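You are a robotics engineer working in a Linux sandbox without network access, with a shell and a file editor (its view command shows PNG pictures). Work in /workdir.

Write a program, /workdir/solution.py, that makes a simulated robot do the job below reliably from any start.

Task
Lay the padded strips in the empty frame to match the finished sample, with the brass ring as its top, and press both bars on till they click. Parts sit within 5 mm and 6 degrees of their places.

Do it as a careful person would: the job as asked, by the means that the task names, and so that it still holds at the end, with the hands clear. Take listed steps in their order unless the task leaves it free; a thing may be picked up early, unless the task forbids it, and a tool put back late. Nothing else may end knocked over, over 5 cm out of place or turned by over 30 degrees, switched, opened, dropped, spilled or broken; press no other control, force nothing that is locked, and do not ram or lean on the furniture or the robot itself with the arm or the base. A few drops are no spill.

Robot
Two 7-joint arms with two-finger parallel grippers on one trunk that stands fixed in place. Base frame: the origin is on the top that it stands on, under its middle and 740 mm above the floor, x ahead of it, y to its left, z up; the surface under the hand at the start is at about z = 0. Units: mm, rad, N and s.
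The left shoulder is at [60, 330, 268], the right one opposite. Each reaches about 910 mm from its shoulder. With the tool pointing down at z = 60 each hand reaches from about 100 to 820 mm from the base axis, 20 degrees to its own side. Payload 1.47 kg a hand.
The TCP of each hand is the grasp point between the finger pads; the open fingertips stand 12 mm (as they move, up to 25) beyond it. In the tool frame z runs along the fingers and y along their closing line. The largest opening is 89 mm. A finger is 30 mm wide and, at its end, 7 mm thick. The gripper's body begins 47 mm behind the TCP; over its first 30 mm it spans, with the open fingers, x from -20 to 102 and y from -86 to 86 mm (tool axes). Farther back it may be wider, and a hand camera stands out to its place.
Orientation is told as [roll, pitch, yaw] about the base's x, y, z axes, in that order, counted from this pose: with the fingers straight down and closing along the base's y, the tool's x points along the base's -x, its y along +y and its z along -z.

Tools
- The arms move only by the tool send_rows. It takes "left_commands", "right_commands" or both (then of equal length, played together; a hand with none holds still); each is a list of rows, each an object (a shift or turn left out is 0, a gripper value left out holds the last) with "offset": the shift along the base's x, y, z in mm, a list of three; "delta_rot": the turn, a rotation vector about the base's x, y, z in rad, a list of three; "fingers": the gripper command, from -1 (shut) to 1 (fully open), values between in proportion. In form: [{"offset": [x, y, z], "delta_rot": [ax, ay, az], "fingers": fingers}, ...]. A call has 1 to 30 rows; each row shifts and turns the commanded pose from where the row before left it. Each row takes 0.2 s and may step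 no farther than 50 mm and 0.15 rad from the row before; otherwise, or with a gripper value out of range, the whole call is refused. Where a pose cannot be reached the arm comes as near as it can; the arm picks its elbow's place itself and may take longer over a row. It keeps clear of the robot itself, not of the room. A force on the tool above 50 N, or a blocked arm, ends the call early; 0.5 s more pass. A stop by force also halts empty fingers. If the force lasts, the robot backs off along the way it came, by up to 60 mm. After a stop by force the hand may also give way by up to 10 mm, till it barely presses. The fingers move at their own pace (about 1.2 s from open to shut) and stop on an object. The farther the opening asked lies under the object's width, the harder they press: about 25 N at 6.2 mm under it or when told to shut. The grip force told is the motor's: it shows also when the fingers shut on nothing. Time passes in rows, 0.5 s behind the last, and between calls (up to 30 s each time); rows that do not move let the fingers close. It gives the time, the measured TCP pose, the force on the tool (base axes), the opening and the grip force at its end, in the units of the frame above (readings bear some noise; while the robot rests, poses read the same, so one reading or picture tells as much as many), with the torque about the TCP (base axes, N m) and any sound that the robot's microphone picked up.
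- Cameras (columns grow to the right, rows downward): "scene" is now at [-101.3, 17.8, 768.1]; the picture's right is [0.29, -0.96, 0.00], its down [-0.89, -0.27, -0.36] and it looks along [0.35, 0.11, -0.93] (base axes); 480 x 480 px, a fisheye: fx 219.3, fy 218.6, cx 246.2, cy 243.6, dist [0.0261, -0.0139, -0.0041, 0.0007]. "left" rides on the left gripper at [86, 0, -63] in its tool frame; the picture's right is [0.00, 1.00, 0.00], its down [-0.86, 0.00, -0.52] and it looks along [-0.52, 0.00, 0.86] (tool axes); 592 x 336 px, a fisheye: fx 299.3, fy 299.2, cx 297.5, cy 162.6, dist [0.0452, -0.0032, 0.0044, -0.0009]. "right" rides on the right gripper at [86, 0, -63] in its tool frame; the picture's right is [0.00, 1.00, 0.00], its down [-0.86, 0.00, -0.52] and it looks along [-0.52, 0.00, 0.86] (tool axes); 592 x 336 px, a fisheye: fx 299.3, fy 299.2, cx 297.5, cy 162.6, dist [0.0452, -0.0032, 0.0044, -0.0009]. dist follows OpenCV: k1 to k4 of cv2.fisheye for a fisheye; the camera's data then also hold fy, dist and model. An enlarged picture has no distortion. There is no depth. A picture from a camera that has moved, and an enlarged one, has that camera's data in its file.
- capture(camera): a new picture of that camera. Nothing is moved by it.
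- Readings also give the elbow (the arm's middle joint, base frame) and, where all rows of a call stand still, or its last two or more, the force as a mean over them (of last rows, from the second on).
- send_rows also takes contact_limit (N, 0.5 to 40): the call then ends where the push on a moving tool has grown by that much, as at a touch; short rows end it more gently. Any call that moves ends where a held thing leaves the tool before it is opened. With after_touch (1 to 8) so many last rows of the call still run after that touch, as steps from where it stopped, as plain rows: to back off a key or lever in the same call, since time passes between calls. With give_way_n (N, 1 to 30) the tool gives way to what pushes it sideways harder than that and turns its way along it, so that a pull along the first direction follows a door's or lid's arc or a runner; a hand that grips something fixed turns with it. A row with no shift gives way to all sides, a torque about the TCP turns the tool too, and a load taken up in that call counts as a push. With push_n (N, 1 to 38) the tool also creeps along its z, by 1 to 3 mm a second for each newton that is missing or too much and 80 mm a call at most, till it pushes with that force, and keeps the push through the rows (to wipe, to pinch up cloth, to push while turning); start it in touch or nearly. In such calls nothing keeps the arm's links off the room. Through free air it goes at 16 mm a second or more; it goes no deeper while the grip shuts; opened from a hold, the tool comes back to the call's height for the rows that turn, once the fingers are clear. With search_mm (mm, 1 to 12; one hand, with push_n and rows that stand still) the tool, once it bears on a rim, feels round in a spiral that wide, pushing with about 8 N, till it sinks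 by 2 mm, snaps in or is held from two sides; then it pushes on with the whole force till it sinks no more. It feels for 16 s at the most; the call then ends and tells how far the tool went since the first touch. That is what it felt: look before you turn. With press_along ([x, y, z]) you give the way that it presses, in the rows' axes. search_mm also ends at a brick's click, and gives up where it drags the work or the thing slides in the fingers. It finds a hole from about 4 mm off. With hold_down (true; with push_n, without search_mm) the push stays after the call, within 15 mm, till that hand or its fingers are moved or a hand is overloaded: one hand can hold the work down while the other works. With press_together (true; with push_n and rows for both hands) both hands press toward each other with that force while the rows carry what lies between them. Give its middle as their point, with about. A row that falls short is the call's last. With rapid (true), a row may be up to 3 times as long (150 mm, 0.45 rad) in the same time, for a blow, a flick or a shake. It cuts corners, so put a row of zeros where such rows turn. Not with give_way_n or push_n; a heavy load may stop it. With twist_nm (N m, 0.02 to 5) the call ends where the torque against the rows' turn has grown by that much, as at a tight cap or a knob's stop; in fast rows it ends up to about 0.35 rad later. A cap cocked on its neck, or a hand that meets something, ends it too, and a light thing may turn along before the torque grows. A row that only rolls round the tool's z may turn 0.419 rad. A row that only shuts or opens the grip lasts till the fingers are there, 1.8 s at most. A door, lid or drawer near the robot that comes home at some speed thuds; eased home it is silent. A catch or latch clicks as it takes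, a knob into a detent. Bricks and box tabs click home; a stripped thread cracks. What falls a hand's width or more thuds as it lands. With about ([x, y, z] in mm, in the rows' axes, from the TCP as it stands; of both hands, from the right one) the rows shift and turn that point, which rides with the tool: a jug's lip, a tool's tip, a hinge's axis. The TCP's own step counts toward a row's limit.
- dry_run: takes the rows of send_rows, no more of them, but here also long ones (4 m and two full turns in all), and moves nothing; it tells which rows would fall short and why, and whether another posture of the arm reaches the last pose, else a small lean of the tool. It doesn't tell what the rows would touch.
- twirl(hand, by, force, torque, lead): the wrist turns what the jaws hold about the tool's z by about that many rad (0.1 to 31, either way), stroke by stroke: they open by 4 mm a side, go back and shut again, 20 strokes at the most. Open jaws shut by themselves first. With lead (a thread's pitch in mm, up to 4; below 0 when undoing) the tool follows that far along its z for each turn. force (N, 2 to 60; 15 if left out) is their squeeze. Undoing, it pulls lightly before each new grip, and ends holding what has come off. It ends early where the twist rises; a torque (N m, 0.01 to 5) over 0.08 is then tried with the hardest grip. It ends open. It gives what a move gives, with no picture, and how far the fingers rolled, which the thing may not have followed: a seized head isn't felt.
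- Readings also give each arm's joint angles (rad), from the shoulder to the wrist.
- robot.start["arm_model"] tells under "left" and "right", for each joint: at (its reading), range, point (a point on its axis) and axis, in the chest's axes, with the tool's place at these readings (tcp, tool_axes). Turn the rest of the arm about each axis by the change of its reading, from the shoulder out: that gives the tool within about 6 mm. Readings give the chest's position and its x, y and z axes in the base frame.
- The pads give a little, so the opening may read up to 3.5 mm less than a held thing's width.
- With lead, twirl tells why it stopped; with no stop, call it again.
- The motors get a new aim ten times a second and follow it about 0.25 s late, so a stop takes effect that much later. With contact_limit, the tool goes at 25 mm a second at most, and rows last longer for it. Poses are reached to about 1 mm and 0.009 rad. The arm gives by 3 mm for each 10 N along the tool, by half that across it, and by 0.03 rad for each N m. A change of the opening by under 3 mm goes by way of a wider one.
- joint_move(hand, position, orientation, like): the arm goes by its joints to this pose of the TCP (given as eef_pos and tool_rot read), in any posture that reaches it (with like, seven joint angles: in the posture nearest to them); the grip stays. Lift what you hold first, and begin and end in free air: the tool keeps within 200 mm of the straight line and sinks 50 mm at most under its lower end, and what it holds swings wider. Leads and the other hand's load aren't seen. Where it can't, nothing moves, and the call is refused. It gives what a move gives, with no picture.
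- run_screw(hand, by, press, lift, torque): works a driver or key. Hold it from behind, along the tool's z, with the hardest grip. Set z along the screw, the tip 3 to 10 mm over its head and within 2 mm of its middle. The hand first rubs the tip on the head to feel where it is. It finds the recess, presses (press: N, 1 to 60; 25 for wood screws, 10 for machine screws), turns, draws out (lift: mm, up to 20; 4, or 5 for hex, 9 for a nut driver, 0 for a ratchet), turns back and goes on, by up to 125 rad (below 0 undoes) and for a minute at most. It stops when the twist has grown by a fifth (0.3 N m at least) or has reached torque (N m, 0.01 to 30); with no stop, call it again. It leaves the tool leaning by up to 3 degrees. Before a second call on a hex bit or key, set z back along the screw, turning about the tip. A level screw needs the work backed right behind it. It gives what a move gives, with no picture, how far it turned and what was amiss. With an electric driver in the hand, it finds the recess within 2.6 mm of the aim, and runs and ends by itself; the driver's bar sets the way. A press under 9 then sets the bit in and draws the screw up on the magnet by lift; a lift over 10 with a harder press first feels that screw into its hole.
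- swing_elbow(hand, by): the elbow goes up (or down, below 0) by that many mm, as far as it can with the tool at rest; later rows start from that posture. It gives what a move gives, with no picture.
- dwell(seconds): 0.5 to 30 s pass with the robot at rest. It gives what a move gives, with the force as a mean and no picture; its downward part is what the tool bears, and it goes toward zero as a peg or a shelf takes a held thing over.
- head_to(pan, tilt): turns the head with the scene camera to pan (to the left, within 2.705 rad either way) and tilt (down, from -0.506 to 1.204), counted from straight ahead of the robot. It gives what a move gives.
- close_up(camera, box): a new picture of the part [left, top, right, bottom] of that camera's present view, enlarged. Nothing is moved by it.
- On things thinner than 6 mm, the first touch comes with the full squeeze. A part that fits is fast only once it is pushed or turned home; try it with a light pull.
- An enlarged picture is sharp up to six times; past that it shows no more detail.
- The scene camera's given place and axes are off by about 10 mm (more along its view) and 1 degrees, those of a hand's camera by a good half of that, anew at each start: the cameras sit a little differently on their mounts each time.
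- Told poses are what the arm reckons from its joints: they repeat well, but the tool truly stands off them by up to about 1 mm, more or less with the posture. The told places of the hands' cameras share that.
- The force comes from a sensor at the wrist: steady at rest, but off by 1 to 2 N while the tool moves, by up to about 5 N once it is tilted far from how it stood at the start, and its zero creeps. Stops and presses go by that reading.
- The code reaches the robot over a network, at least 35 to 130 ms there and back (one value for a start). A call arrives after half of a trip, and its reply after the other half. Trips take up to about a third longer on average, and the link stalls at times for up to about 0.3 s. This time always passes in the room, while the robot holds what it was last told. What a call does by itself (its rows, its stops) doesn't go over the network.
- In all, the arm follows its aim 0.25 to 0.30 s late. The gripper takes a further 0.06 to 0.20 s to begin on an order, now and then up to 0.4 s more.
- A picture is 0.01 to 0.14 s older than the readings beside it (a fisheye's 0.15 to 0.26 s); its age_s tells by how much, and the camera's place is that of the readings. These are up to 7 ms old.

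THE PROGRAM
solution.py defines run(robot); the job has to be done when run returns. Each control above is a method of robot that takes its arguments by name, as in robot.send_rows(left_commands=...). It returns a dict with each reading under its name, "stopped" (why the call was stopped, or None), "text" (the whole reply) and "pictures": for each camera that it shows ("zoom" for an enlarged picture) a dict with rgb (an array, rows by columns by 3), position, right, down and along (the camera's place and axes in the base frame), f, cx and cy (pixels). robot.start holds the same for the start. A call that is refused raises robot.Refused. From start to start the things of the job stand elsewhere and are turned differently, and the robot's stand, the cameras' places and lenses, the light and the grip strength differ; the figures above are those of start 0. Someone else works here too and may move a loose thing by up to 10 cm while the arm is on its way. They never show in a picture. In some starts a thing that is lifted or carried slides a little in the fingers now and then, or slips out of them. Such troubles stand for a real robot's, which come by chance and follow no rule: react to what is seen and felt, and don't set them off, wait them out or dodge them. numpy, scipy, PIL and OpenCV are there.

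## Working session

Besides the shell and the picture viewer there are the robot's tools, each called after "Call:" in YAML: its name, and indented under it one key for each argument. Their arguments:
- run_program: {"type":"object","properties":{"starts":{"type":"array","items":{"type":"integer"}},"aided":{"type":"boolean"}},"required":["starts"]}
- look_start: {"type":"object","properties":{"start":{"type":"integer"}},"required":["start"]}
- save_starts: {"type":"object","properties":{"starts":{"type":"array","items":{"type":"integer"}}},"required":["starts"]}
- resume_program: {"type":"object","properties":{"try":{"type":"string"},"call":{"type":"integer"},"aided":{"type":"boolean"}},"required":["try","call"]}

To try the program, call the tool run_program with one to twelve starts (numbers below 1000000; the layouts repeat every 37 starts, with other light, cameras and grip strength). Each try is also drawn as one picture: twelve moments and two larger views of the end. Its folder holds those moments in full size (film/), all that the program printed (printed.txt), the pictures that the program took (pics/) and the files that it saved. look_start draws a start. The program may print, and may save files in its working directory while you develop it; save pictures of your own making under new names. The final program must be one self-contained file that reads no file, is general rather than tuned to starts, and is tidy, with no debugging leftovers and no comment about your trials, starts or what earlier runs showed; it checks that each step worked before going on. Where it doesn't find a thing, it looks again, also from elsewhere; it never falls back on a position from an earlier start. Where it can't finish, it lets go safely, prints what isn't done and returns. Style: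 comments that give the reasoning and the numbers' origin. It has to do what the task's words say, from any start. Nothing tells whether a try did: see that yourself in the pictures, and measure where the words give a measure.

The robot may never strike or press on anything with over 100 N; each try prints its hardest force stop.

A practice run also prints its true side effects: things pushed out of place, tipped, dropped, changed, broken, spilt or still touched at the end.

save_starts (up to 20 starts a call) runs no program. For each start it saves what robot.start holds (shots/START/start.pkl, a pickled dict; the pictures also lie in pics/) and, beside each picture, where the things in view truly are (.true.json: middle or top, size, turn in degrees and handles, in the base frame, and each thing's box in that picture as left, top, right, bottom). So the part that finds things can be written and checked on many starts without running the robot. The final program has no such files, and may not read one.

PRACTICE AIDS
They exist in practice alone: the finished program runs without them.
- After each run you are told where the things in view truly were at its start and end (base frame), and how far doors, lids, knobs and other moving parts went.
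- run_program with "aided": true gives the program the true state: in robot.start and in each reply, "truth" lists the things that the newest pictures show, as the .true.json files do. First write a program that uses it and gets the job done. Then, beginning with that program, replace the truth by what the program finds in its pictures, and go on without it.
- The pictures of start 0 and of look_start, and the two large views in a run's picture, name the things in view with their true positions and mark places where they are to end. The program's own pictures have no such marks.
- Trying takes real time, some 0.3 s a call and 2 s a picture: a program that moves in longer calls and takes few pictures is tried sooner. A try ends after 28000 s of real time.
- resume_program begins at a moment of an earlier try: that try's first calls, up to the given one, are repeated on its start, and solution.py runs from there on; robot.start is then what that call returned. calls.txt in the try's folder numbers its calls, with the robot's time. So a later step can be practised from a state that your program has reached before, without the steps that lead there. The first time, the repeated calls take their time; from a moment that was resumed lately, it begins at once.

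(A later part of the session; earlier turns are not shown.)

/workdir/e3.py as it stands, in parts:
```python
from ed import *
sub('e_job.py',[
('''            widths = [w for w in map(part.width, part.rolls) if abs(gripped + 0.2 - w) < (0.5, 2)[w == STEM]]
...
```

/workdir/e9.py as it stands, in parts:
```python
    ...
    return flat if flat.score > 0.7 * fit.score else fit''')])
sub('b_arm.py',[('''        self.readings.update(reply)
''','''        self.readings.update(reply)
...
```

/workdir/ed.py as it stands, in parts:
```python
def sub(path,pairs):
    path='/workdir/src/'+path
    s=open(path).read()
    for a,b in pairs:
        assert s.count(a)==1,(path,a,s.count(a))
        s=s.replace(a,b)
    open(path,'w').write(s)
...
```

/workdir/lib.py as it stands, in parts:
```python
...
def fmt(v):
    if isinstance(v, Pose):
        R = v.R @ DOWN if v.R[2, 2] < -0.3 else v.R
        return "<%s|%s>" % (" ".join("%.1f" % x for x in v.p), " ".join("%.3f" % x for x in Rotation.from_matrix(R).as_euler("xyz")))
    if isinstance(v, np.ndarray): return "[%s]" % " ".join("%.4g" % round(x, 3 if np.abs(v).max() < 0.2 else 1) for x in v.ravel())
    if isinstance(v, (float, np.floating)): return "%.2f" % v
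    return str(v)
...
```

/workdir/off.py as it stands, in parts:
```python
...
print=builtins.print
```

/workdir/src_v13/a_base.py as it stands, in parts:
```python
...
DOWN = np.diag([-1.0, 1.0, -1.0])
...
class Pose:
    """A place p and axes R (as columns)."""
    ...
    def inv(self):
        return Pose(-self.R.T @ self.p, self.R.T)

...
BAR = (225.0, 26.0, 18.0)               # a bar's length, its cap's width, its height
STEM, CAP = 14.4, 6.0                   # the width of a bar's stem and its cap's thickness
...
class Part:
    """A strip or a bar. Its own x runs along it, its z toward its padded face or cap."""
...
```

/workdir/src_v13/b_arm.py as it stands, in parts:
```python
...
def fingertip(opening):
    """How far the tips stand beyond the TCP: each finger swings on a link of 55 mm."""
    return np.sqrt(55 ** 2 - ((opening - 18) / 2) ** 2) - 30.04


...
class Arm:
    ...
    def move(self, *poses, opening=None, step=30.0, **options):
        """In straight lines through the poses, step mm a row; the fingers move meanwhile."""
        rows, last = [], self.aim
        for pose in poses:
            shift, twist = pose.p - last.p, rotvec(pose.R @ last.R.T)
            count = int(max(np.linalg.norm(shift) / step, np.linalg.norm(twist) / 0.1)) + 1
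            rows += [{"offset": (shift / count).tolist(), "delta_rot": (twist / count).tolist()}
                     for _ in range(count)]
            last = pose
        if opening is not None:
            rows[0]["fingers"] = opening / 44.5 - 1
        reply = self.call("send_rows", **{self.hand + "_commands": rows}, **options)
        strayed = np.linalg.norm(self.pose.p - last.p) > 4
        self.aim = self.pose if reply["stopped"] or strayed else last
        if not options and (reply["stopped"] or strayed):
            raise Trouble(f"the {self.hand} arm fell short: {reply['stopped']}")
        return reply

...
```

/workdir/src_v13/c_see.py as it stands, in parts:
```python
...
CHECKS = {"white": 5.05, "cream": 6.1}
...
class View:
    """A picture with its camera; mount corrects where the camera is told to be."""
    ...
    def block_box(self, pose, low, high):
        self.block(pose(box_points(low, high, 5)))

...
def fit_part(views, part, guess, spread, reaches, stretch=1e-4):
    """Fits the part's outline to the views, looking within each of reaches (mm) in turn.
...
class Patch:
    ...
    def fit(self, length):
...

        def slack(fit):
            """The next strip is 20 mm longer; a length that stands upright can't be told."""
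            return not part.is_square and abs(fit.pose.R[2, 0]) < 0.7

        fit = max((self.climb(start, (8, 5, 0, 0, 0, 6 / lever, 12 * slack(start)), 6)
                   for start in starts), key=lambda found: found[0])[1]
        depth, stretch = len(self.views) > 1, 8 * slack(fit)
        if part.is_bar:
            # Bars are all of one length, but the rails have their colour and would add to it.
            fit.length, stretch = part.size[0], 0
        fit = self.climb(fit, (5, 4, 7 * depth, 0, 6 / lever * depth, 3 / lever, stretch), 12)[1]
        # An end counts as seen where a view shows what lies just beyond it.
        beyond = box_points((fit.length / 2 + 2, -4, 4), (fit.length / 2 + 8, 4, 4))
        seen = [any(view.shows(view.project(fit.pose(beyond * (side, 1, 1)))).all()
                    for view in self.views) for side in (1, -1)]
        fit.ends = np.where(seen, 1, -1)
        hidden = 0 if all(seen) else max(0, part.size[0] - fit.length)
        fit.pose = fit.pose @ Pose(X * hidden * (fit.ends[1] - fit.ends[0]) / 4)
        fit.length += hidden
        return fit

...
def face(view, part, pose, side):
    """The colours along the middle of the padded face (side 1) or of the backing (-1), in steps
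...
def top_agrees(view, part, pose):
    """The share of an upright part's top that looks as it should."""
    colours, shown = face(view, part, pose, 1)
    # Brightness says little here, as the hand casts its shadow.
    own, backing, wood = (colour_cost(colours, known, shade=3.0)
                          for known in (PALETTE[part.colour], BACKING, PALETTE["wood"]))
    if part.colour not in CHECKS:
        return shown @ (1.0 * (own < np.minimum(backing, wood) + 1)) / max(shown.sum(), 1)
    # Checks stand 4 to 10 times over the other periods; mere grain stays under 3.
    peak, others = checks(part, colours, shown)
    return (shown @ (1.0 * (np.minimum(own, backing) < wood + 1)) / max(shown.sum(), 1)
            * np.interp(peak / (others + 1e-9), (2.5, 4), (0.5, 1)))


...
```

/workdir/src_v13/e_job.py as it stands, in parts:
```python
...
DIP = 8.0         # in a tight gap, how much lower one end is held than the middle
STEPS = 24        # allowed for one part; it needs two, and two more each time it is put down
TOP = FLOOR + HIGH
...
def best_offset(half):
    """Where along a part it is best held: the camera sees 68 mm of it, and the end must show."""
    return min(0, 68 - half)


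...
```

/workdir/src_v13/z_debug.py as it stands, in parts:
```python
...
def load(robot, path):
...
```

```bash
cd /workdir && export OMP_NUM_THREADS=1 && cat off.py | head -30; grep -n "def face" -A16 src/c_see.py; grep -n "def own_colours" -A22 src/c_see.py; cat > /tmp/g.py <<'EOF'
import sys; sys.path.insert(0,'/workdir')
from fake import *
import json
def handview(run,n,hand='left',opening=25.9):
    d=json.load(open(f'runs/{run}/pics/{n}_{hand}.json')); d['rgb']=cv2.imread(f'runs/{run}/pics/{n}_{hand}.png')[...,::-1]
    for k in ('position','right','down','along'): d[k]=np.array(d[k])
    v=View(d)
    Rc=np.array([[0,1,0],[-0.857,0,-0.515],[-0.515,0,0.857]]).T
    tool=v.told@Pose((86,0,-63),Rotation.from_matrix(Rc).as_matrix()).inv()
    y,tip=opening/2,fingertip(opening)
    for s,(x,thick,back) in itertools.product((1,-1),((16,9,-1),(16,19,16),(18,30,36),(20,45,52))):
        v.block_box(tool,(-x,s*(y-0.5),-45),(x,s*(y+thick),tip-back))
    return v,tool
if __name__=='__main__':
  part=Part('brown',BAR,Pose())
  held=Pose((best_offset(part.half[0]),0,fingertip(26)+part.half[2]-(CAP+2)),DOWN)
  print(BAR,fmt(held))
  for n in (696,700,703,706,709,738,741,744,747,750):
    v,tool=handview('057_start279',n)
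    fit=fit_part([v],part,tool@held,(5,2,2.5,0.002,0.02,0.02),(5,2.5,1))
    c,sh=face(v,part,fit.pose,1)
    print(n,fmt(tool.inv()@fit.pose),'score %.2f'%fit.score,'top %.2f'%top_agrees(v,part,fit.pose),np.round(fit.ends,2),sh.sum())
    if n in(696,703): print(np.round(c[sh>0][::max(1,int(sh.sum())//14)],2))
EOF
python3 /tmp/g.py
```

```text
from lib import *
from dev import *
import lib
CAM=Pose((86,0,-63),np.array([[0,1,0],[-0.857,0,-0.515],[-0.515,0,0.857]]).T)
def hv(run,n,w,st=None):
    st=st or pickle.load(open(f'{run}/prep.pkl','rb'))
    p=pics(run,'%03d_*'%n)[0]; h=0 if 'left' in p['file'] else 1
    v=View(p,st['arms'][h][0]); tool=v.told@CAM.inv(); y,tip=w/2,fingertip(w)
    for s, (x, thick, back) in itertools.product((1, -1), ((16, 9, -1), (16, 19, 16),(18, 30, 36), (20, 45, 52))):
        v.block_box(tool, (-x, s * (y - 0.5), -45), (x, s * (y + thick), tip - back))
    v.tool=tool
    return v
def draw(v,part,pose,like=False,size=400):
    P,A,I,O=silhouette(part,pose.inv()(v.pose.p)); L=own_colours(v,part,pose)
    m=Edges(v,L,pose,P,A,I,max(2,1.5*v.pixels_per_mm(pose.p)))
    im=v.rgb.astype(np.uint8) if not like else np.dstack([L*255]*3).astype(np.uint8)
    uv=v.project(pose(O)); lo=np.maximum(uv.min(0)-20,0).astype(int); hi=np.minimum(uv.max(0)+20,im.shape[1::-1]).astype(int)
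    if (hi-lo).min()<5: return np.zeros((10,10,3),np.uint8)
    k=size/(hi-lo).max(); im=cv2.resize(im[lo[1]:hi[1],lo[0]:hi[0]],None,fx=k,fy=k,interpolation=cv2.INTER_CUBIC)
    f=lambda u:tuple(((u-lo+0.5)*k).astype(int).tolist())
    for u in v.project(pose(P)): cv2.circle(im,f(u),1,(255,0,0),-1)
    for u in m.found: cv2.circle(im,f(u),1,(0,255,0),-1)
    return im
print=builtins.print
415:def face(view, part, pose, side):
416-    """The colours along the middle of the padded face (side 1) or of the backing (-1), in steps
417-    of a millimetre, and which of them the view shows."""
418-    along = np.arange(4 - part.half[0], part.half[0] - 4)
419-    grid = np.stack(np.broadcast_arrays(along[:, None], np.arange(-3, 4), side * part.half[2]), -1)
420-    uv = view.project(pose(grid))
421-    return sample(view.colour, uv).mean(1), view.shows(uv).all(1)
422-
423-
424-def checks(part, colours, shown):
425-    """How far the brightness along a face swings at the pale cloth's period, and at others."""
426-    light = (colours[:, 2] - gaussian_filter(colours[:, 2], 3)) * shown
427-    periods = np.arange(3, 12, 0.04)
428-    waves = np.abs(np.exp(2j * np.pi * np.arange(len(light)) / periods[:, None]) @ light)
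429-    waves *= 2 / max(shown.sum(), 1)
430-    return waves[np.abs(periods / CHECKS[part.colour] - 1) < 0.04].max(), np.median(waves)
431-
222:def own_colours(view, part, pose):
223-    """How much each pixel looks like the inside of the part's outline rather than its surround."""
224-    eye = pose.inv()(view.pose.p)
225-    inside = np.zeros(view.clear.shape, np.uint8)
226-    cv2.fillPoly(inside, [view.project(pose(silhouette(part, eye)[3])).round().astype(np.int32)], 1)
227-    if backing_stands_out(part, eye):
228-        inside[view.covered(pose(box_points(part.foot[0], part.foot[-1], 5)))] = 0
229-    band = max(5.0, 9 * view.pixels_per_mm(pose.p))
230-    away = cv2.distanceTransform(1 - inside, cv2.DIST_L2, 3)
231-    near = away < 2 * band + 8
232-    own, other = cv2.erode(inside, np.ones((3, 3))), (away > 1.5) & (away < band)
233-    like = np.zeros(inside.shape, np.float32)
234-    like[near] = own_share(view.colour[near], (own * view.clear)[near], (other * view.clear)[near])
235-    return like
236-
237-
238-@dataclass
239-class Fit:
240-    pose: Pose
241-    length: float = 0.0
242-    score: float = 0.0      # the share of the part's outline or area that the views bear out
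243-    ends: tuple = (0, 0)    # for each end, the share that is found; -1 where no view shows it
244-
(225.0, 26.0, 18.0) <-44.5 0.0 25.8|0.000 0.000 0.000>
696 <-45.3 -0.1 31.8|0.000 0.039 0.005> score 0.54 top 0.41 [-1.    0.22] 150
[[ 0.17  0.01 -0.77]
 [ 0.11  0.04 -0.69]
 [ 0.13  0.05 -0.68]
 [ 0.1   0.07 -0.61]
 [ 0.06  0.13 -0.51]
 [-0.    0.17 -0.37]
 [-0.06  0.22 -0.25]
 [-0.08  0.25 -0.12]
 [-0.09  0.24 -0.01]
 [-0.08  0.24  0.07]
 [-0.08  0.24  0.12]
 [-0.09  0.24  0.19]
 [-0.09  0.25  0.24]
 [-0.09  0.25  0.27]
 [-0.11  0.25  0.33]]
700 <-49.2 1.1 36.1|-0.000 0.078 -0.007> score 0.87 top 0.64 [-1.    0.89] 159
703 <-49.1 0.9 36.1|-0.000 0.082 -0.006> score 0.92 top 0.36 [-1.  1.] 160
[[ 0.09  0.09 -0.59]
 [ 0.1   0.07 -0.58]
 [ 0.09  0.11 -0.52]
 [ 0.05  0.15 -0.45]
 [-0.    0.2  -0.35]
 [-0.05  0.23 -0.26]
 [-0.09  0.26 -0.18]
 [-0.1   0.27 -0.06]
 [-0.09  0.26  0.04]
 [-0.1   0.26  0.15]
 [-0.11  0.26  0.22]
 [-0.12  0.27  0.29]
 [-0.13  0.27  0.36]
 [-0.13  0.28  0.41]
 [-0.13  0.28  0.46]]
706 <-49.0 0.5 38.4|-0.000 0.107 -0.001> score 0.87 top 0.34 [-1.  1.] 169
709 <-44.7 -0.8 29.3|0.000 0.032 0.010> score 0.72 top 0.41 [-1.    0.78] 145
738 <-45.6 0.4 34.9|0.000 0.067 0.000> score 0.55 top 0.41 [-1.    0.11] 160
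741 <-49.6 1.0 36.1|-0.000 0.069 -0.006> score 0.87 top 0.69 [-1.    0.89] 158
744 <-49.5 0.9 36.2|-0.000 0.074 -0.006> score 0.92 top 0.37 [-1.  1.] 159
747 <-36.0 0.5 39.5|-0.000 0.152 -0.002> score 0.79 top 0.33 [-1.    0.78] 199
750 <-44.7 -1.5 29.0|0.000 0.029 0.019> score 0.63 top 0.40 [-1.    0.44] 144
```

```bash
cd /workdir && export OMP_NUM_THREADS=1 && cat > /tmp/e.py <<'EOF'
from ed import *
sub('c_see.py',[("""    if part.colour not in CHECKS:
        return shown @ (1.0 * (own < np.minimum(backing, wood) + 1)) / max(shown.sum(), 1)
""","""    if part.is_bar:
        # It has no backing: what looks grey on its smooth top is glare.
        own = np.minimum(own, backing)
    if part.colour not in CHECKS:
        return shown @ (1.0 * (own < np.minimum(backing, wood) + 1)) / max(shown.sum(), 1)
""")])
sub('e_job.py',[("STEPS = 24        #","STEPS = 40        #")])
sub('b_arm.py',[("""fell short: {reply['stopped']}")""","""fell short: {reply['stopped'] or 'no reason told'}")""")])
EOF
PYTHONPATH=. python3 /tmp/e.py && ./build.sh r1.py && python3 /tmp/g.py | grep score; ./final.sh && python3 tst.py solution.py; awk 'length>100' solution.py; diff /tmp/final_056.py solution.py; cp solution.py /tmp/final_058.py; grep -n "top_agrees" solution.py
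```

```text
696 <-45.3 -0.1 31.8|0.000 0.039 0.005> score 0.54 top 1.00 [-1.    0.22] 150
700 <-49.2 1.1 36.1|-0.000 0.078 -0.007> score 0.87 top 1.00 [-1.    0.89] 159
703 <-49.1 0.9 36.1|-0.000 0.082 -0.006> score 0.92 top 1.00 [-1.  1.] 160
706 <-49.0 0.5 38.4|-0.000 0.107 -0.001> score 0.87 top 1.00 [-1.  1.] 169
709 <-44.7 -0.8 29.3|0.000 0.032 0.010> score 0.72 top 1.00 [-1.    0.78] 145
738 <-45.6 0.4 34.9|0.000 0.067 0.000> score 0.55 top 1.00 [-1.    0.11] 160
741 <-49.6 1.0 36.1|-0.000 0.069 -0.006> score 0.87 top 1.00 [-1.    0.89] 158
744 <-49.5 0.9 36.2|-0.000 0.074 -0.006> score 0.92 top 1.00 [-1.  1.] 159
747 <-36.0 0.5 39.5|-0.000 0.152 -0.002> score 0.79 top 0.98 [-1.    0.78] 199
750 <-44.7 -1.5 29.0|0.000 0.029 0.019> score 0.63 top 1.00 [-1.    0.44] 144
undefined set()
unused ['_', '__call__', '__init__', '__matmul__', '__str__', 'run']
unused attrs []
465c465
<             raise Trouble(f"the {self.hand} arm fell short: {reply['stopped']}")
---
>             raise Trouble(f"the {self.hand} arm fell short: {reply['stopped'] or 'no reason told'}")
1031a1032,1034
>     if part.is_bar:
>         # It has no backing: what looks grey on its smooth top is glare.
>         own = np.minimum(own, backing)
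1439c1442
< STEPS = 24        # allowed for one part; it needs two, and two more each time it is put down
---
> STEPS = 40        # allowed for one part; it needs two, and two more each time it is put down
1026:def top_agrees(view, part, pose):
2222:                    sure = (fit.score * top_agrees(view, part, fit.pose) * belief
```

Call:
run_program:
  starts: [279,288,289,290,291,292,293,294,295,296,297,298]

```text
start 279: the program ran to its end; ended at 1056 s after 723 calls; force stops 0; side effects: none; picture: runs/058_start279/film.png
truly, at the start (base frame, mm): patchwork frame middle [395.0, 30.0, 11.0], turned 2.0 degrees; long padded strip middle [219.0, 115.0, 9.0], turned 98.0 degrees; short padded strip middle [293.0, 382.0, 17.0], turned -90.0 degrees; short padded strip middle [429.0, 239.0, 17.0], turned -62.0 degrees; long padded strip middle [341.0, 362.0, 17.0], turned -90.0 degrees; short padded strip middle [432.0, 388.0, 17.0], turned -71.0 degrees; short padded strip middle [389.0, 382.0, 17.0], turned -90.0 degrees; long padded strip middle [208.0, 387.0, 15.0], turned 143.0 degrees; short padded strip middle [581.0, 293.0, 9.0], turned 92.0 degrees; padded square middle [207.0, 292.0, 13.0], turned -114.0 degrees; short padded strip middle [186.0, -177.0, 14.0], turned -133.0 degrees; long padded strip middle [406.0, -291.0, 17.0], turned -30.0 degrees; long padded strip middle [293.0, -208.0, 17.0], turned -90.0 degrees; short padded strip middle [388.0, -373.0, 17.0], turned -163.0 degrees; long padded strip middle [341.0, -188.0, 17.0], turned -90.0 degrees; long padded strip middle [172.0, -330.0, 9.0], turned -98.0 degrees
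truly, at the end (base frame, mm): patchwork frame middle [400.0, 27.0, 11.0], turned 2.0 degrees; long padded strip middle [397.0, 98.0, 15.0], turned -178.0 degrees; short padded strip middle [467.0, 13.0, 15.0], turned -88.0 degrees; short padded strip middle [356.0, -1.0, 15.0], turned -88.0 degrees; long padded strip middle [414.0, -74.0, 15.0], turned -178.0 degrees; short padded strip middle [376.0, 0.0, 15.0], turned -88.0 degrees; short padded strip middle [336.0, -1.0, 15.0], turned -88.0 degrees; long padded strip middle [413.0, -35.0, 15.0], turned -178.0 degrees; short padded strip middle [487.0, 14.0, 15.0], turned 92.0 degrees; padded square middle [403.0, 11.0, 15.0], turned -88.0 degrees; short padded strip middle [316.0, -2.0, 15.0], turned -88.0 degrees; long padded strip middle [413.0, -15.0, 15.0], turned 2.0 degrees; long padded strip middle [399.0, 77.0, 15.0], turned 2.0 degrees; short padded strip middle [448.0, 12.0, 15.0], turned -88.0 degrees; long padded strip middle [414.0, -54.0, 15.0], turned 2.0 degrees; long padded strip middle [399.0, 57.0, 15.0], turned -178.0 degrees
the views of the pink piece of 132 mm don't agree
the fingers didn't get down beside the pink piece of 132 mm
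the fingers didn't get down beside the pink piece of 132 mm
the fingers didn't get down beside the pink piece of 132 mm
the fingers shut to 8.0 mm on the cream piece of 92 mm
the red piece of 32 mm met something 9.3 mm too high
All strips are laid and both bars are on.

start 288: the program ran to its end; ended at 962 s after 671 calls; force stops 0; side effects: none; picture: runs/058_start288/film.png
truly, at the start (base frame, mm): patchwork frame middle [359.0, -155.0, 11.0], turned -90.0 degrees; long padded strip middle [245.0, 152.0, 17.0], turned -90.0 degrees; short padded strip middle [189.0, -56.0, 9.0], turned -174.0 degrees; short padded strip middle [255.0, 311.0, 9.0], turned -15.0 degrees; short padded strip middle [150.0, 25.0, 9.0], turned -13.0 degrees; long padded strip middle [341.0, 162.0, 17.0], turned -90.0 degrees; short padded strip middle [175.0, 109.0, 9.0], turned -140.0 degrees; short padded strip middle [426.0, 132.0, 17.0], turned 72.0 degrees; long padded strip middle [110.0, 160.0, 9.0], turned 98.0 degrees; short padded strip middle [615.0, 61.0, 9.0], turned 98.0 degrees; padded square middle [559.0, -33.0, 9.0], turned 76.0 degrees; short padded strip middle [93.0, -532.0, 9.0], turned -154.0 degrees; long padded strip middle [445.0, -553.0, 17.0], turned -9.0 degrees; long padded strip middle [235.0, -411.0, 17.0], turned 39.0 degrees; short padded strip middle [389.0, -337.0, 17.0], turned -12.0 degrees; long padded strip middle [533.0, -489.0, 14.0], turned 74.0 degrees
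truly, at the end (base frame, mm): patchwork frame middle [359.0, -155.0, 11.0], turned -90.0 degrees; long padded strip middle [429.0, -154.0, 15.0], turned -90.0 degrees; short padded strip middle [343.0, -183.0, 15.0], turned -180.0 degrees; short padded strip middle [343.0, -222.0, 15.0], turned 0.0 degrees; short padded strip middle [332.0, -110.0, 15.0], turned 0.0 degrees; long padded strip middle [257.0, -165.0, 15.0], turned -90.0 degrees; short padded strip middle [332.0, -130.0, 15.0], turned -180.0 degrees; short padded strip middle [333.0, -90.0, 15.0], turned 0.0 degrees; long padded strip middle [296.0, -166.0, 15.0], turned 90.0 degrees; short padded strip middle [343.0, -242.0, 15.0], turned 0.0 degrees; padded square middle [342.0, -156.0, 15.0], turned 179.0 degrees; short padded strip middle [333.0, -69.0, 15.0], turned 0.0 degrees; long padded strip middle [316.0, -166.0, 15.0], turned 90.0 degrees; long padded strip middle [409.0, -156.0, 15.0], turned 90.0 degrees; short padded strip middle [342.0, -202.0, 15.0], turned 0.0 degrees; long padded strip middle [276.0, -166.0, 15.0], turned 90.0 degrees
All strips are laid and both bars are on.

start 289: the program ran to its end; ended at 924 s after 637 calls; force stops 0; side effects: none; picture: runs/058_start289/film.png
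truly, at the start (base frame, mm): patchwork frame middle [381.0, -71.0, 11.0], turned -87.0 degrees; long padded strip middle [245.0, 248.0, 17.0], turned -87.0 degrees; short padded strip middle [468.0, 136.0, 17.0], turned -46.0 degrees; short padded strip middle [72.0, 181.0, 9.0], turned -44.0 degrees; short padded strip middle [299.0, 147.0, 17.0], turned -87.0 degrees; long padded strip middle [346.0, 234.0, 17.0], turned 102.0 degrees; short padded strip middle [136.0, 43.0, 9.0], turned 140.0 degrees; short padded strip middle [387.0, 286.0, 17.0], turned -87.0 degrees; long padded strip middle [396.0, 143.0, 17.0], turned -87.0 degrees; short padded strip middle [511.0, 319.0, 17.0], turned -173.0 degrees; padded square middle [607.0, 117.0, 9.0], turned -12.0 degrees; short padded strip middle [160.0, -496.0, 9.0], turned -71.0 degrees; long padded strip middle [204.0, -316.0, 9.0], turned 85.0 degrees; long padded strip middle [296.0, -425.0, 17.0], turned -168.0 degrees; short padded strip middle [377.0, -337.0, 17.0], turned -7.0 degrees; long padded strip middle [541.0, -320.0, 14.0], turned -60.0 degrees
truly, at the end (base frame, mm): patchwork frame middle [380.0, -72.0, 11.0], turned -87.0 degrees; long padded strip middle [450.0, -67.0, 15.0], turned -87.0 degrees; short padded strip middle [365.0, -100.0, 15.0], turned 4.0 degrees; short padded strip middle [368.0, -139.0, 15.0], turned 3.0 degrees; short padded strip middle [351.0, -29.0, 15.0], turned -177.0 degrees; long padded strip middle [279.0, -88.0, 15.0], turned 93.0 degrees; short padded strip middle [352.0, -49.0, 15.0], turned -177.0 degrees; short padded strip middle [350.0, -9.0, 15.0], turned -177.0 degrees; long padded strip middle [318.0, -87.0, 15.0], turned -87.0 degrees; short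 padded strip middle [369.0, -159.0, 15.0], turned -177.0 degrees; padded square middle [364.0, -74.0, 15.0], turned 4.0 degrees; short padded strip middle [349.0, 12.0, 15.0], turned 3.0 degrees; long padded strip middle [338.0, -86.0, 15.0], turned 94.0 degrees; long padded strip middle [429.0, -70.0, 15.0], turned -87.0 degrees; short padded strip middle [366.0, -120.0, 15.0], turned 4.0 degrees; long padded strip middle [298.0, -87.0, 15.0], turned -87.0 degrees
All strips are laid and both bars are on.

start 290: the program ran to its end; ended at 1032 s after 715 calls; force stops 0; side effects: none; picture: runs/058_start290/film.png
truly, at the start (base frame, mm): patchwork frame middle [367.0, 230.0, 11.0], turned -90.0 degrees; long padded strip middle [245.0, 552.0, 17.0], turned -90.0 degrees; short padded strip middle [293.0, 582.0, 17.0], turned -90.0 degrees; short padded strip middle [578.0, 448.0, 9.0], turned 48.0 degrees; long padded strip middle [341.0, 562.0, 17.0], turned -90.0 degrees; short padded strip middle [333.0, 689.0, 10.0], turned 179.0 degrees; long padded strip middle [350.0, 404.0, 17.0], turned 95.0 degrees; short padded strip middle [437.0, 552.0, 17.0], turned -90.0 degrees; padded square middle [433.0, 389.0, 17.0], turned 20.0 degrees; short padded strip middle [158.0, 148.0, 9.0], turned -91.0 degrees; long padded strip middle [154.0, -166.0, 9.0], turned -31.0 degrees; long padded strip middle [379.0, 34.0, 17.0], turned 29.0 degrees; short padded strip middle [537.0, -167.0, 17.0], turned -104.0 degrees; long padded strip middle [393.0, -95.0, 17.0], turned 97.0 degrees; long padded strip middle [381.0, -209.0, 17.0], turned 26.0 degrees; long padded strip middle [242.0, -112.0, 14.0], turned 157.0 degrees
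truly, at the end (base frame, mm): patchwork frame middle [366.0, 229.0, 11.0], turned -90.0 degrees; long padded strip middle [437.0, 229.0, 15.0], turned -90.0 degrees; short padded strip middle [350.0, 162.0, 15.0], turned -180.0 degrees; short padded strip middle [339.0, 274.0, 15.0], turned 0.0 degrees; long padded strip middle [264.0, 218.0, 15.0], turned 91.0 degrees; short padded strip middle [339.0, 254.0, 15.0], turned 1.0 degrees; short padded strip middle [339.0, 294.0, 15.0], turned 180.0 degrees; long padded strip middle [304.0, 218.0, 15.0], turned 91.0 degrees; short padded strip middle [351.0, 142.0, 15.0], turned -180.0 degrees; padded square middle [349.0, 228.0, 15.0], turned 1.0 degrees; short padded strip middle [340.0, 315.0, 15.0], turned 1.0 degrees; long padded strip middle [324.0, 217.0, 15.0], turned 91.0 degrees; long padded strip middle [416.0, 229.0, 15.0], turned 90.0 degrees; short padded strip middle [350.0, 182.0, 15.0], turned 0.0 degrees; long padded strip middle [284.0, 218.0, 15.0], turned 91.0 degrees; long padded strip middle [396.0, 228.0, 15.0], turned 91.0 degrees
the fingers shut to 0.0 mm on the white piece of 152 mm
the left arm fell short: stopped in row 5 (left hand): the held thing left the tool; the commanded pose is now the measured one
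All strips are laid and both bars are on.

start 291: the program ran to its end; ended at 1017 s after 723 calls; force stops 0; side effects: none; picture: runs/058_start291/film.png
truly, at the start (base frame, mm): patchwork frame middle [382.0, 234.0, 11.0], turned -89.0 degrees; long padded strip middle [246.0, 562.0, 17.0], turned -93.0 degrees; short padded strip middle [174.0, 476.0, 9.0], turned 123.0 degrees; short padded strip middle [295.0, 589.0, 17.0], turned -93.0 degrees; short padded strip middle [362.0, 711.0, 9.0], turned -13.0 degrees; long padded strip middle [342.0, 566.0, 17.0], turned -93.0 degrees; short padded strip middle [57.0, 523.0, 9.0], turned -112.0 degrees; short padded strip middle [645.0, 471.0, 9.0], turned -30.0 degrees; long padded strip middle [198.0, 271.0, 9.0], turned 89.0 degrees; short padded strip middle [419.0, 456.0, 17.0], turned -76.0 degrees; padded square middle [269.0, 400.0, 17.0], turned -118.0 degrees; short padded strip middle [245.0, -18.0, 17.0], turned -90.0 degrees; long padded strip middle [482.0, -21.0, 17.0], turned -75.0 degrees; long padded strip middle [148.0, -69.0, 9.0], turned -92.0 degrees; short padded strip middle [56.0, -187.0, 9.0], turned 98.0 degrees; long padded strip middle [321.0, -165.0, 17.0], turned -173.0 degrees
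truly, at the end (base frame, mm): patchwork frame middle [382.0, 231.0, 11.0], turned -89.0 degrees; long padded strip middle [452.0, 233.0, 15.0], turned -89.0 degrees; short padded strip middle [366.0, 164.0, 15.0], turned -179.0 degrees; short padded strip middle [355.0, 276.0, 15.0], turned 1.0 degrees; long padded strip middle [280.0, 219.0, 15.0], turned 91.0 degrees; short padded strip middle [355.0, 257.0, 15.0], turned 1.0 degrees; short padded strip middle [354.0, 296.0, 15.0], turned -179.0 degrees; long padded strip middle [319.0, 220.0, 15.0], turned 91.0 degrees; short padded strip middle [367.0, 144.0, 15.0], turned -179.0 degrees; padded square middle [365.0, 230.0, 15.0], turned 91.0 degrees; short padded strip middle [354.0, 317.0, 15.0], turned 1.0 degrees; long padded strip middle [340.0, 219.0, 15.0], turned -89.0 degrees; long padded strip middle [431.0, 231.0, 15.0], turned -89.0 degrees; short padded strip middle [365.0, 184.0, 15.0], turned -179.0 degrees; long padded strip middle [300.0, 219.0, 15.0], turned -89.0 degrees; long padded strip middle [411.0, 231.0, 15.0], turned 91.0 degrees
the fingers shut to 18.0 mm on the green piece of 72 mm
All strips are laid and both bars are on.

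start 292: the program ran to its end; ended at 1012 s after 694 calls; force stops 0; side effects: none; picture: runs/058_start292/film.png
truly, at the start (base frame, mm): patchwork frame middle [373.0, -165.0, 11.0], turned -87.0 degrees; long padded strip middle [143.0, 120.0, 14.0], turned -9.0 degrees; short padded strip middle [210.0, -149.0, 9.0], turned -75.0 degrees; short padded strip middle [292.0, 240.0, 17.0], turned -112.0 degrees; short padded strip middle [282.0, 62.0, 17.0], turned -92.0 degrees; long padded strip middle [351.0, 220.0, 17.0], turned -90.0 degrees; short padded strip middle [127.0, -39.0, 9.0], turned 82.0 degrees; short padded strip middle [177.0, 209.0, 14.0], turned 20.0 degrees; long padded strip middle [387.0, 3.0, 17.0], turned 177.0 degrees; short padded strip middle [656.0, 54.0, 9.0], turned -134.0 degrees; padded square middle [472.0, 72.0, 17.0], turned 125.0 degrees; short padded strip middle [150.0, -471.0, 9.0], turned 117.0 degrees; long padded strip middle [170.0, -635.0, 9.0], turned 50.0 degrees; long padded strip middle [264.0, -419.0, 17.0], turned -83.0 degrees; short padded strip middle [158.0, -306.0, 9.0], turned 55.0 degrees; long padded strip middle [335.0, -456.0, 17.0], turned -101.0 degrees
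truly, at the end (base frame, mm): patchwork frame middle [375.0, -164.0, 11.0], turned -87.0 degrees; long padded strip middle [274.0, -169.0, 15.0], turned -87.0 degrees; short padded strip middle [359.0, -137.0, 15.0], turned 3.0 degrees; short padded strip middle [357.0, -98.0, 15.0], turned -177.0 degrees; short padded strip middle [373.0, -209.0, 15.0], turned -177.0 degrees; long padded strip middle [445.0, -149.0, 15.0], turned -87.0 degrees; short padded strip middle [372.0, -189.0, 15.0], turned -177.0 degrees; short padded strip middle [374.0, -229.0, 15.0], turned -177.0 degrees; long padded strip middle [406.0, -151.0, 15.0], turned 93.0 degrees; short padded strip middle [356.0, -78.0, 15.0], turned -177.0 degrees; padded square middle [360.0, -162.0, 15.0], turned 93.0 degrees; short padded strip middle [375.0, -249.0, 15.0], turned 3.0 degrees; long padded strip middle [386.0, -152.0, 15.0], turned 93.0 degrees; long padded strip middle [294.0, -167.0, 15.0], turned 93.0 degrees; short padded strip middle [358.0, -117.0, 15.0], turned -177.0 degrees; long padded strip middle [426.0, -150.0, 15.0], turned -87.0 degrees
the views of the pink piece of 132 mm don't agree
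the left arm fell short: stopped in row 5 (left hand): the held thing left the tool; the commanded pose is now the measured one
All strips are laid and both bars are on.

start 293: the program ran to its end; ended at 987 s after 746 calls; force stops 0; side effects: none; picture: runs/058_start293/film.png
truly, at the start (base frame, mm): patchwork frame middle [367.0, -270.0, 11.0], turned -90.0 degrees; long padded strip middle [153.0, -103.0, 14.0], turned -166.0 degrees; short padded strip middle [133.0, -221.0, 9.0], turned -140.0 degrees; short padded strip middle [398.0, 178.0, 9.0], turned -1.0 degrees; short padded strip middle [97.0, 64.0, 9.0], turned 93.0 degrees; long padded strip middle [341.0, 62.0, 17.0], turned -90.0 degrees; short padded strip middle [420.0, 52.0, 17.0], turned 168.0 degrees; short padded strip middle [587.0, -44.0, 9.0], turned -81.0 degrees; long padded strip middle [143.0, -25.0, 9.0], turned -10.0 degrees; short padded strip middle [423.0, -59.0, 17.0], turned -88.0 degrees; padded square middle [567.0, 114.0, 9.0], turned -37.0 degrees; short padded strip middle [84.0, -742.0, 9.0], turned -34.0 degrees; long padded strip middle [406.0, -462.0, 17.0], turned -82.0 degrees; long padded strip middle [297.0, -478.0, 17.0], turned -85.0 degrees; short padded strip middle [230.0, -493.0, 17.0], turned 96.0 degrees; long padded strip middle [358.0, -704.0, 17.0], turned -92.0 degrees
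truly, at the end (base frame, mm): patchwork frame middle [365.0, -275.0, 11.0], turned -90.0 degrees; long padded strip middle [436.0, -274.0, 15.0], turned 91.0 degrees; short padded strip middle [350.0, -302.0, 15.0], turned -180.0 degrees; short padded strip middle [349.0, -342.0, 15.0], turned -180.0 degrees; short padded strip middle [340.0, -230.0, 15.0], turned 0.0 degrees; long padded strip middle [263.0, -286.0, 15.0], turned -90.0 degrees; short padded strip middle [340.0, -250.0, 15.0], turned 179.0 degrees; short padded strip middle [339.0, -210.0, 15.0], turned -180.0 degrees; long padded strip middle [303.0, -286.0, 15.0], turned -90.0 degrees; short padded strip middle [349.0, -361.0, 15.0], turned 0.0 degrees; padded square middle [350.0, -276.0, 15.0], turned -91.0 degrees; short padded strip middle [339.0, -189.0, 15.0], turned 1.0 degrees; long padded strip middle [323.0, -286.0, 15.0], turned -90.0 degrees; long padded strip middle [415.0, -275.0, 15.0], turned -90.0 degrees; short padded strip middle [350.0, -322.0, 15.0], turned 0.0 degrees; long padded strip middle [283.0, -286.0, 15.0], turned -90.0 degrees
a bar doesn't find the pegs
All strips are laid and both bars are on.

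start 294: the program ran to its end; ended at 965 s after 699 calls; force stops 0; side effects: none; picture: runs/058_start294/film.png
truly, at the start (base frame, mm): patchwork frame middle [356.0, -166.0, 11.0], turned -90.0 degrees; long padded strip middle [89.0, 151.0, 9.0], turned -42.0 degrees; short padded strip middle [315.0, 55.0, 17.0], turned 7.0 degrees; short padded strip middle [396.0, 2.0, 17.0], turned 171.0 degrees; short padded strip middle [154.0, 23.0, 9.0], turned 30.0 degrees; long padded strip middle [336.0, 209.0, 17.0], turned 80.0 degrees; short padded strip middle [593.0, 110.0, 9.0], turned -125.0 degrees; short padded strip middle [389.0, 182.0, 17.0], turned -90.0 degrees; long padded strip middle [616.0, 8.0, 9.0], turned -163.0 degrees; short padded strip middle [443.0, 178.0, 17.0], turned 82.0 degrees; padded square middle [562.0, 187.0, 9.0], turned 15.0 degrees; short padded strip middle [269.0, -420.0, 17.0], turned -88.0 degrees; long padded strip middle [563.0, -443.0, 10.0], turned -71.0 degrees; long padded strip middle [317.0, -408.0, 17.0], turned -88.0 degrees; short padded strip middle [67.0, -465.0, 9.0], turned 129.0 degrees; long padded strip middle [152.0, -453.0, 9.0], turned 99.0 degrees
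truly, at the end (base frame, mm): patchwork frame middle [356.0, -167.0, 11.0], turned -90.0 degrees; long padded strip middle [427.0, -167.0, 15.0], turned -90.0 degrees; short padded strip middle [340.0, -194.0, 15.0], turned 0.0 degrees; short padded strip middle [340.0, -234.0, 15.0], turned -180.0 degrees; short padded strip middle [330.0, -122.0, 15.0], turned 0.0 degrees; long padded strip middle [254.0, -178.0, 15.0], turned 90.0 degrees; short padded strip middle [329.0, -142.0, 15.0], turned -180.0 degrees; short padded strip middle [330.0, -102.0, 15.0], turned -180.0 degrees; long padded strip middle [294.0, -178.0, 15.0], turned -90.0 degrees; short padded strip middle [340.0, -253.0, 15.0], turned 0.0 degrees; padded square middle [341.0, -168.0, 15.0], turned 1.0 degrees; short padded strip middle [330.0, -81.0, 15.0], turned 0.0 degrees; long padded strip middle [314.0, -178.0, 15.0], turned -90.0 degrees; long padded strip middle [406.0, -167.0, 15.0], turned -90.0 degrees; short padded strip middle [340.0, -214.0, 15.0], turned -180.0 degrees; long padded strip middle [274.0, -178.0, 15.0], turned 90.0 degrees
the fingers didn't get down beside the cream piece of 92 mm
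the fingers shut to 18.0 mm on the yellow piece of 52 mm
All strips are laid and both bars are on.

start 295: the program ran to its end; ended at 1249 s after 843 calls; force stops 0; side effects: none; picture: runs/058_start295/film.png
truly, at the start (base frame, mm): patchwork frame middle [366.0, 230.0, 11.0], turned -90.0 degrees; long padded strip middle [245.0, 552.0, 17.0], turned -90.0 degrees; short padded strip middle [171.0, 284.0, 9.0], turned -89.0 degrees; short padded strip middle [294.0, 676.0, 16.0], turned -79.0 degrees; short padded strip middle [191.0, 425.0, 9.0], turned -92.0 degrees; long padded strip middle [341.0, 562.0, 17.0], turned -90.0 degrees; short padded strip middle [490.0, 404.0, 17.0], turned 140.0 degrees; short padded strip middle [94.0, 564.0, 9.0], turned 105.0 degrees; long padded strip middle [357.0, 444.0, 17.0], turned -168.0 degrees; short padded strip middle [413.0, 583.0, 17.0], turned -101.0 degrees; padded square middle [598.0, 392.0, 9.0], turned -94.0 degrees; short padded strip middle [405.0, -139.0, 17.0], turned 75.0 degrees; long padded strip middle [139.0, -223.0, 9.0], turned -35.0 degrees; long padded strip middle [293.0, -8.0, 17.0], turned -90.0 degrees; short padded strip middle [97.0, 52.0, 9.0], turned -120.0 degrees; long padded strip middle [170.0, 148.0, 9.0], turned -78.0 degrees
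truly, at the end (base frame, mm): patchwork frame middle [395.0, 221.0, 11.0], turned -90.0 degrees; long padded strip middle [465.0, 221.0, 15.0], turned -91.0 degrees; short padded strip middle [379.0, 154.0, 15.0], turned 180.0 degrees; short padded strip middle [369.0, 266.0, 15.0], turned 180.0 degrees; long padded strip middle [293.0, 211.0, 15.0], turned -90.0 degrees; short padded strip middle [368.0, 246.0, 15.0], turned -180.0 degrees; short padded strip middle [369.0, 287.0, 15.0], turned 0.0 degrees; long padded strip middle [333.0, 210.0, 15.0], turned 90.0 degrees; short padded strip middle [379.0, 135.0, 15.0], turned 180.0 degrees; padded square middle [378.0, 219.0, 15.0], turned 180.0 degrees; short padded strip middle [370.0, 307.0, 15.0], turned 180.0 degrees; long padded strip middle [353.0, 211.0, 15.0], turned 90.0 degrees; long padded strip middle [445.0, 220.0, 15.0], turned -90.0 degrees; short padded strip middle [379.0, 174.0, 15.0], turned 180.0 degrees; long padded strip middle [313.0, 211.0, 15.0], turned -90.0 degrees; long padded strip middle [425.0, 220.0, 15.0], turned -90.0 degrees
the fingers shut to 18.9 mm on the pink piece of 112 mm
the right arm finds no free way
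the right arm finds no free way
the right arm finds no free way
the right arm finds no free way
the right arm finds no free way
the left arm was stopped: stopped (left hand): the held thing left the tool; the commanded pose is now the measured one
the views of the orange piece of 112 mm don't agree
All strips are laid and both bars are on.

start 296: the program ran to its end; ended at 968 s after 679 calls; force stops 0; side effects: none; picture: runs/058_start296/film.png
truly, at the start (base frame, mm): patchwork frame middle [355.0, 225.0, 11.0], turned -91.0 degrees; long padded strip middle [592.0, 559.0, 9.0], turned -131.0 degrees; short padded strip middle [260.0, 447.0, 17.0], turned 169.0 degrees; short padded strip middle [293.0, 633.0, 17.0], turned -11.0 degrees; short padded strip middle [165.0, 275.0, 9.0], turned 120.0 degrees; long padded strip middle [167.0, 506.0, 9.0], turned -94.0 degrees; short padded strip middle [195.0, 377.0, 12.0], turned -145.0 degrees; short padded strip middle [380.0, 433.0, 17.0], turned 99.0 degrees; long padded strip middle [298.0, 553.0, 17.0], turned -39.0 degrees; short padded strip middle [437.0, 552.0, 17.0], turned -90.0 degrees; padded square middle [437.0, 428.0, 17.0], turned -90.0 degrees; short padded strip middle [149.0, -28.0, 13.0], turned -5.0 degrees; long padded strip middle [68.0, 164.0, 9.0], turned 141.0 degrees; long padded strip middle [293.0, -8.0, 17.0], turned -90.0 degrees; short padded strip middle [422.0, -57.0, 17.0], turned -13.0 degrees; long padded strip middle [397.0, -161.0, 17.0], turned -4.0 degrees
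truly, at the end (base frame, mm): patchwork frame middle [390.0, 219.0, 11.0], turned -92.0 degrees; long padded strip middle [461.0, 217.0, 15.0], turned -92.0 degrees; short padded strip middle [372.0, 153.0, 15.0], turned 178.0 degrees; short padded strip middle [366.0, 265.0, 15.0], turned -2.0 degrees; long padded strip middle [288.0, 212.0, 15.0], turned -92.0 degrees; short padded strip middle [365.0, 244.0, 15.0], turned 178.0 degrees; short padded strip middle [366.0, 285.0, 15.0], turned 178.0 degrees; long padded strip middle [328.0, 210.0, 15.0], turned -92.0 degrees; short padded strip middle [372.0, 133.0, 15.0], turned 178.0 degrees; padded square middle [374.0, 218.0, 15.0], turned 178.0 degrees; short padded strip middle [367.0, 305.0, 15.0], turned -2.0 degrees; long padded strip middle [348.0, 209.0, 15.0], turned 88.0 degrees; long padded strip middle [440.0, 217.0, 15.0], turned -92.0 degrees; short padded strip middle [373.0, 172.0, 15.0], turned -2.0 degrees; long padded strip middle [308.0, 211.0, 15.0], turned 88.0 degrees; long padded strip middle [420.0, 217.0, 15.0], turned 88.0 degrees
the fingers shut to 18.8 mm on the teal piece of 172 mm
All strips are laid and both bars are on.

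start 297: the program ran to its end; ended at 953 s after 652 calls; force stops 0; side effects: none; picture: runs/058_start297/film.png
truly, at the start (base frame, mm): patchwork frame middle [366.0, 230.0, 11.0], turned -90.0 degrees; long padded strip middle [245.0, 552.0, 17.0], turned -90.0 degrees; short padded strip middle [425.0, 422.0, 17.0], turned -163.0 degrees; short padded strip middle [293.0, 582.0, 17.0], turned -90.0 degrees; short padded strip middle [281.0, 398.0, 17.0], turned -47.0 degrees; long padded strip middle [343.0, 587.0, 17.0], turned -93.0 degrees; short padded strip middle [389.0, 663.0, 17.0], turned -77.0 degrees; short padded strip middle [138.0, 459.0, 9.0], turned 76.0 degrees; long padded strip middle [429.0, 503.0, 17.0], turned -105.0 degrees; short padded strip middle [611.0, 483.0, 9.0], turned 109.0 degrees; padded square middle [199.0, 245.0, 9.0], turned 116.0 degrees; short padded strip middle [245.0, -18.0, 17.0], turned -90.0 degrees; long padded strip middle [337.0, -44.0, 17.0], turned -176.0 degrees; long padded strip middle [144.0, 107.0, 9.0], turned 40.0 degrees; short padded strip middle [572.0, -21.0, 9.0], turned -174.0 degrees; long padded strip middle [113.0, -87.0, 9.0], turned 90.0 degrees
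truly, at the end (base frame, mm): patchwork frame middle [365.0, 229.0, 11.0], turned -90.0 degrees; long padded strip middle [435.0, 229.0, 15.0], turned -90.0 degrees; short padded strip middle [350.0, 162.0, 15.0], turned -180.0 degrees; short padded strip middle [340.0, 274.0, 15.0], turned -180.0 degrees; long padded strip middle [263.0, 218.0, 15.0], turned 90.0 degrees; short padded strip middle [339.0, 254.0, 15.0], turned -180.0 degrees; short padded strip middle [339.0, 294.0, 15.0], turned -180.0 degrees; long padded strip middle [303.0, 218.0, 15.0], turned -90.0 degrees; short padded strip middle [349.0, 142.0, 15.0], turned 0.0 degrees; padded square middle [349.0, 228.0, 15.0], turned 0.0 degrees; short padded strip middle [339.0, 314.0, 15.0], turned 0.0 degrees; long padded strip middle [323.0, 217.0, 15.0], turned -90.0 degrees; long padded strip middle [415.0, 228.0, 15.0], turned 90.0 degrees; short padded strip middle [349.0, 181.0, 15.0], turned -180.0 degrees; long padded strip middle [283.0, 217.0, 15.0], turned 90.0 degrees; long padded strip middle [395.0, 228.0, 15.0], turned -90.0 degrees
All strips are laid and both bars are on.

start 298: the program ran to its end; ended at 968 s after 695 calls; force stops 0; side effects: none; picture: runs/058_start298/film.png
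truly, at the start (base frame, mm): patchwork frame middle [367.0, -170.0, 11.0], turned -90.0 degrees; long padded strip middle [245.0, 152.0, 17.0], turned -90.0 degrees; short padded strip middle [156.0, -108.0, 9.0], turned 170.0 degrees; short padded strip middle [289.0, 236.0, 17.0], turned 103.0 degrees; short padded strip middle [452.0, -44.0, 10.0], turned 6.0 degrees; long padded strip middle [341.0, 162.0, 17.0], turned -90.0 degrees; short padded strip middle [121.0, 160.0, 9.0], turned 49.0 degrees; short padded strip middle [433.0, 273.0, 15.0], turned 171.0 degrees; long padded strip middle [622.0, 66.0, 9.0], turned 65.0 degrees; short padded strip middle [437.0, 152.0, 17.0], turned -90.0 degrees; padded square middle [138.0, -6.0, 9.0], turned 18.0 degrees; short padded strip middle [226.0, -424.0, 17.0], turned 173.0 degrees; long padded strip middle [400.0, -577.0, 17.0], turned 103.0 degrees; long padded strip middle [60.0, -513.0, 9.0], turned -62.0 degrees; short padded strip middle [542.0, -456.0, 14.0], turned -180.0 degrees; long padded strip middle [352.0, -378.0, 17.0], turned -92.0 degrees
truly, at the end (base frame, mm): patchwork frame middle [366.0, -171.0, 11.0], turned -90.0 degrees; long padded strip middle [436.0, -170.0, 15.0], turned -90.0 degrees; short padded strip middle [349.0, -197.0, 15.0], turned -180.0 degrees; short padded strip middle [350.0, -238.0, 15.0], turned 0.0 degrees; short padded strip middle [339.0, -126.0, 15.0], turned 0.0 degrees; long padded strip middle [264.0, -182.0, 15.0], turned -90.0 degrees; short padded strip middle [339.0, -146.0, 15.0], turned 0.0 degrees; short padded strip middle [340.0, -106.0, 15.0], turned -180.0 degrees; long padded strip middle [304.0, -182.0, 15.0], turned 90.0 degrees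; short padded strip middle [350.0, -257.0, 15.0], turned -180.0 degrees; padded square middle [349.0, -172.0, 15.0], turned 90.0 degrees; short padded strip middle [340.0, -85.0, 15.0], turned 0.0 degrees; long padded strip middle [324.0, -182.0, 15.0], turned 90.0 degrees; long padded strip middle [416.0, -171.0, 15.0], turned -90.0 degrees; short padded strip middle [350.0, -218.0, 15.0], turned -179.0 degrees; long padded strip middle [284.0, -182.0, 15.0], turned -90.0 degrees
the green piece of 72 mm slipped out of the fingers
the fingers shut to 18.0 mm on the orange piece of 92 mm
All strips are laid and both bars are on.
```

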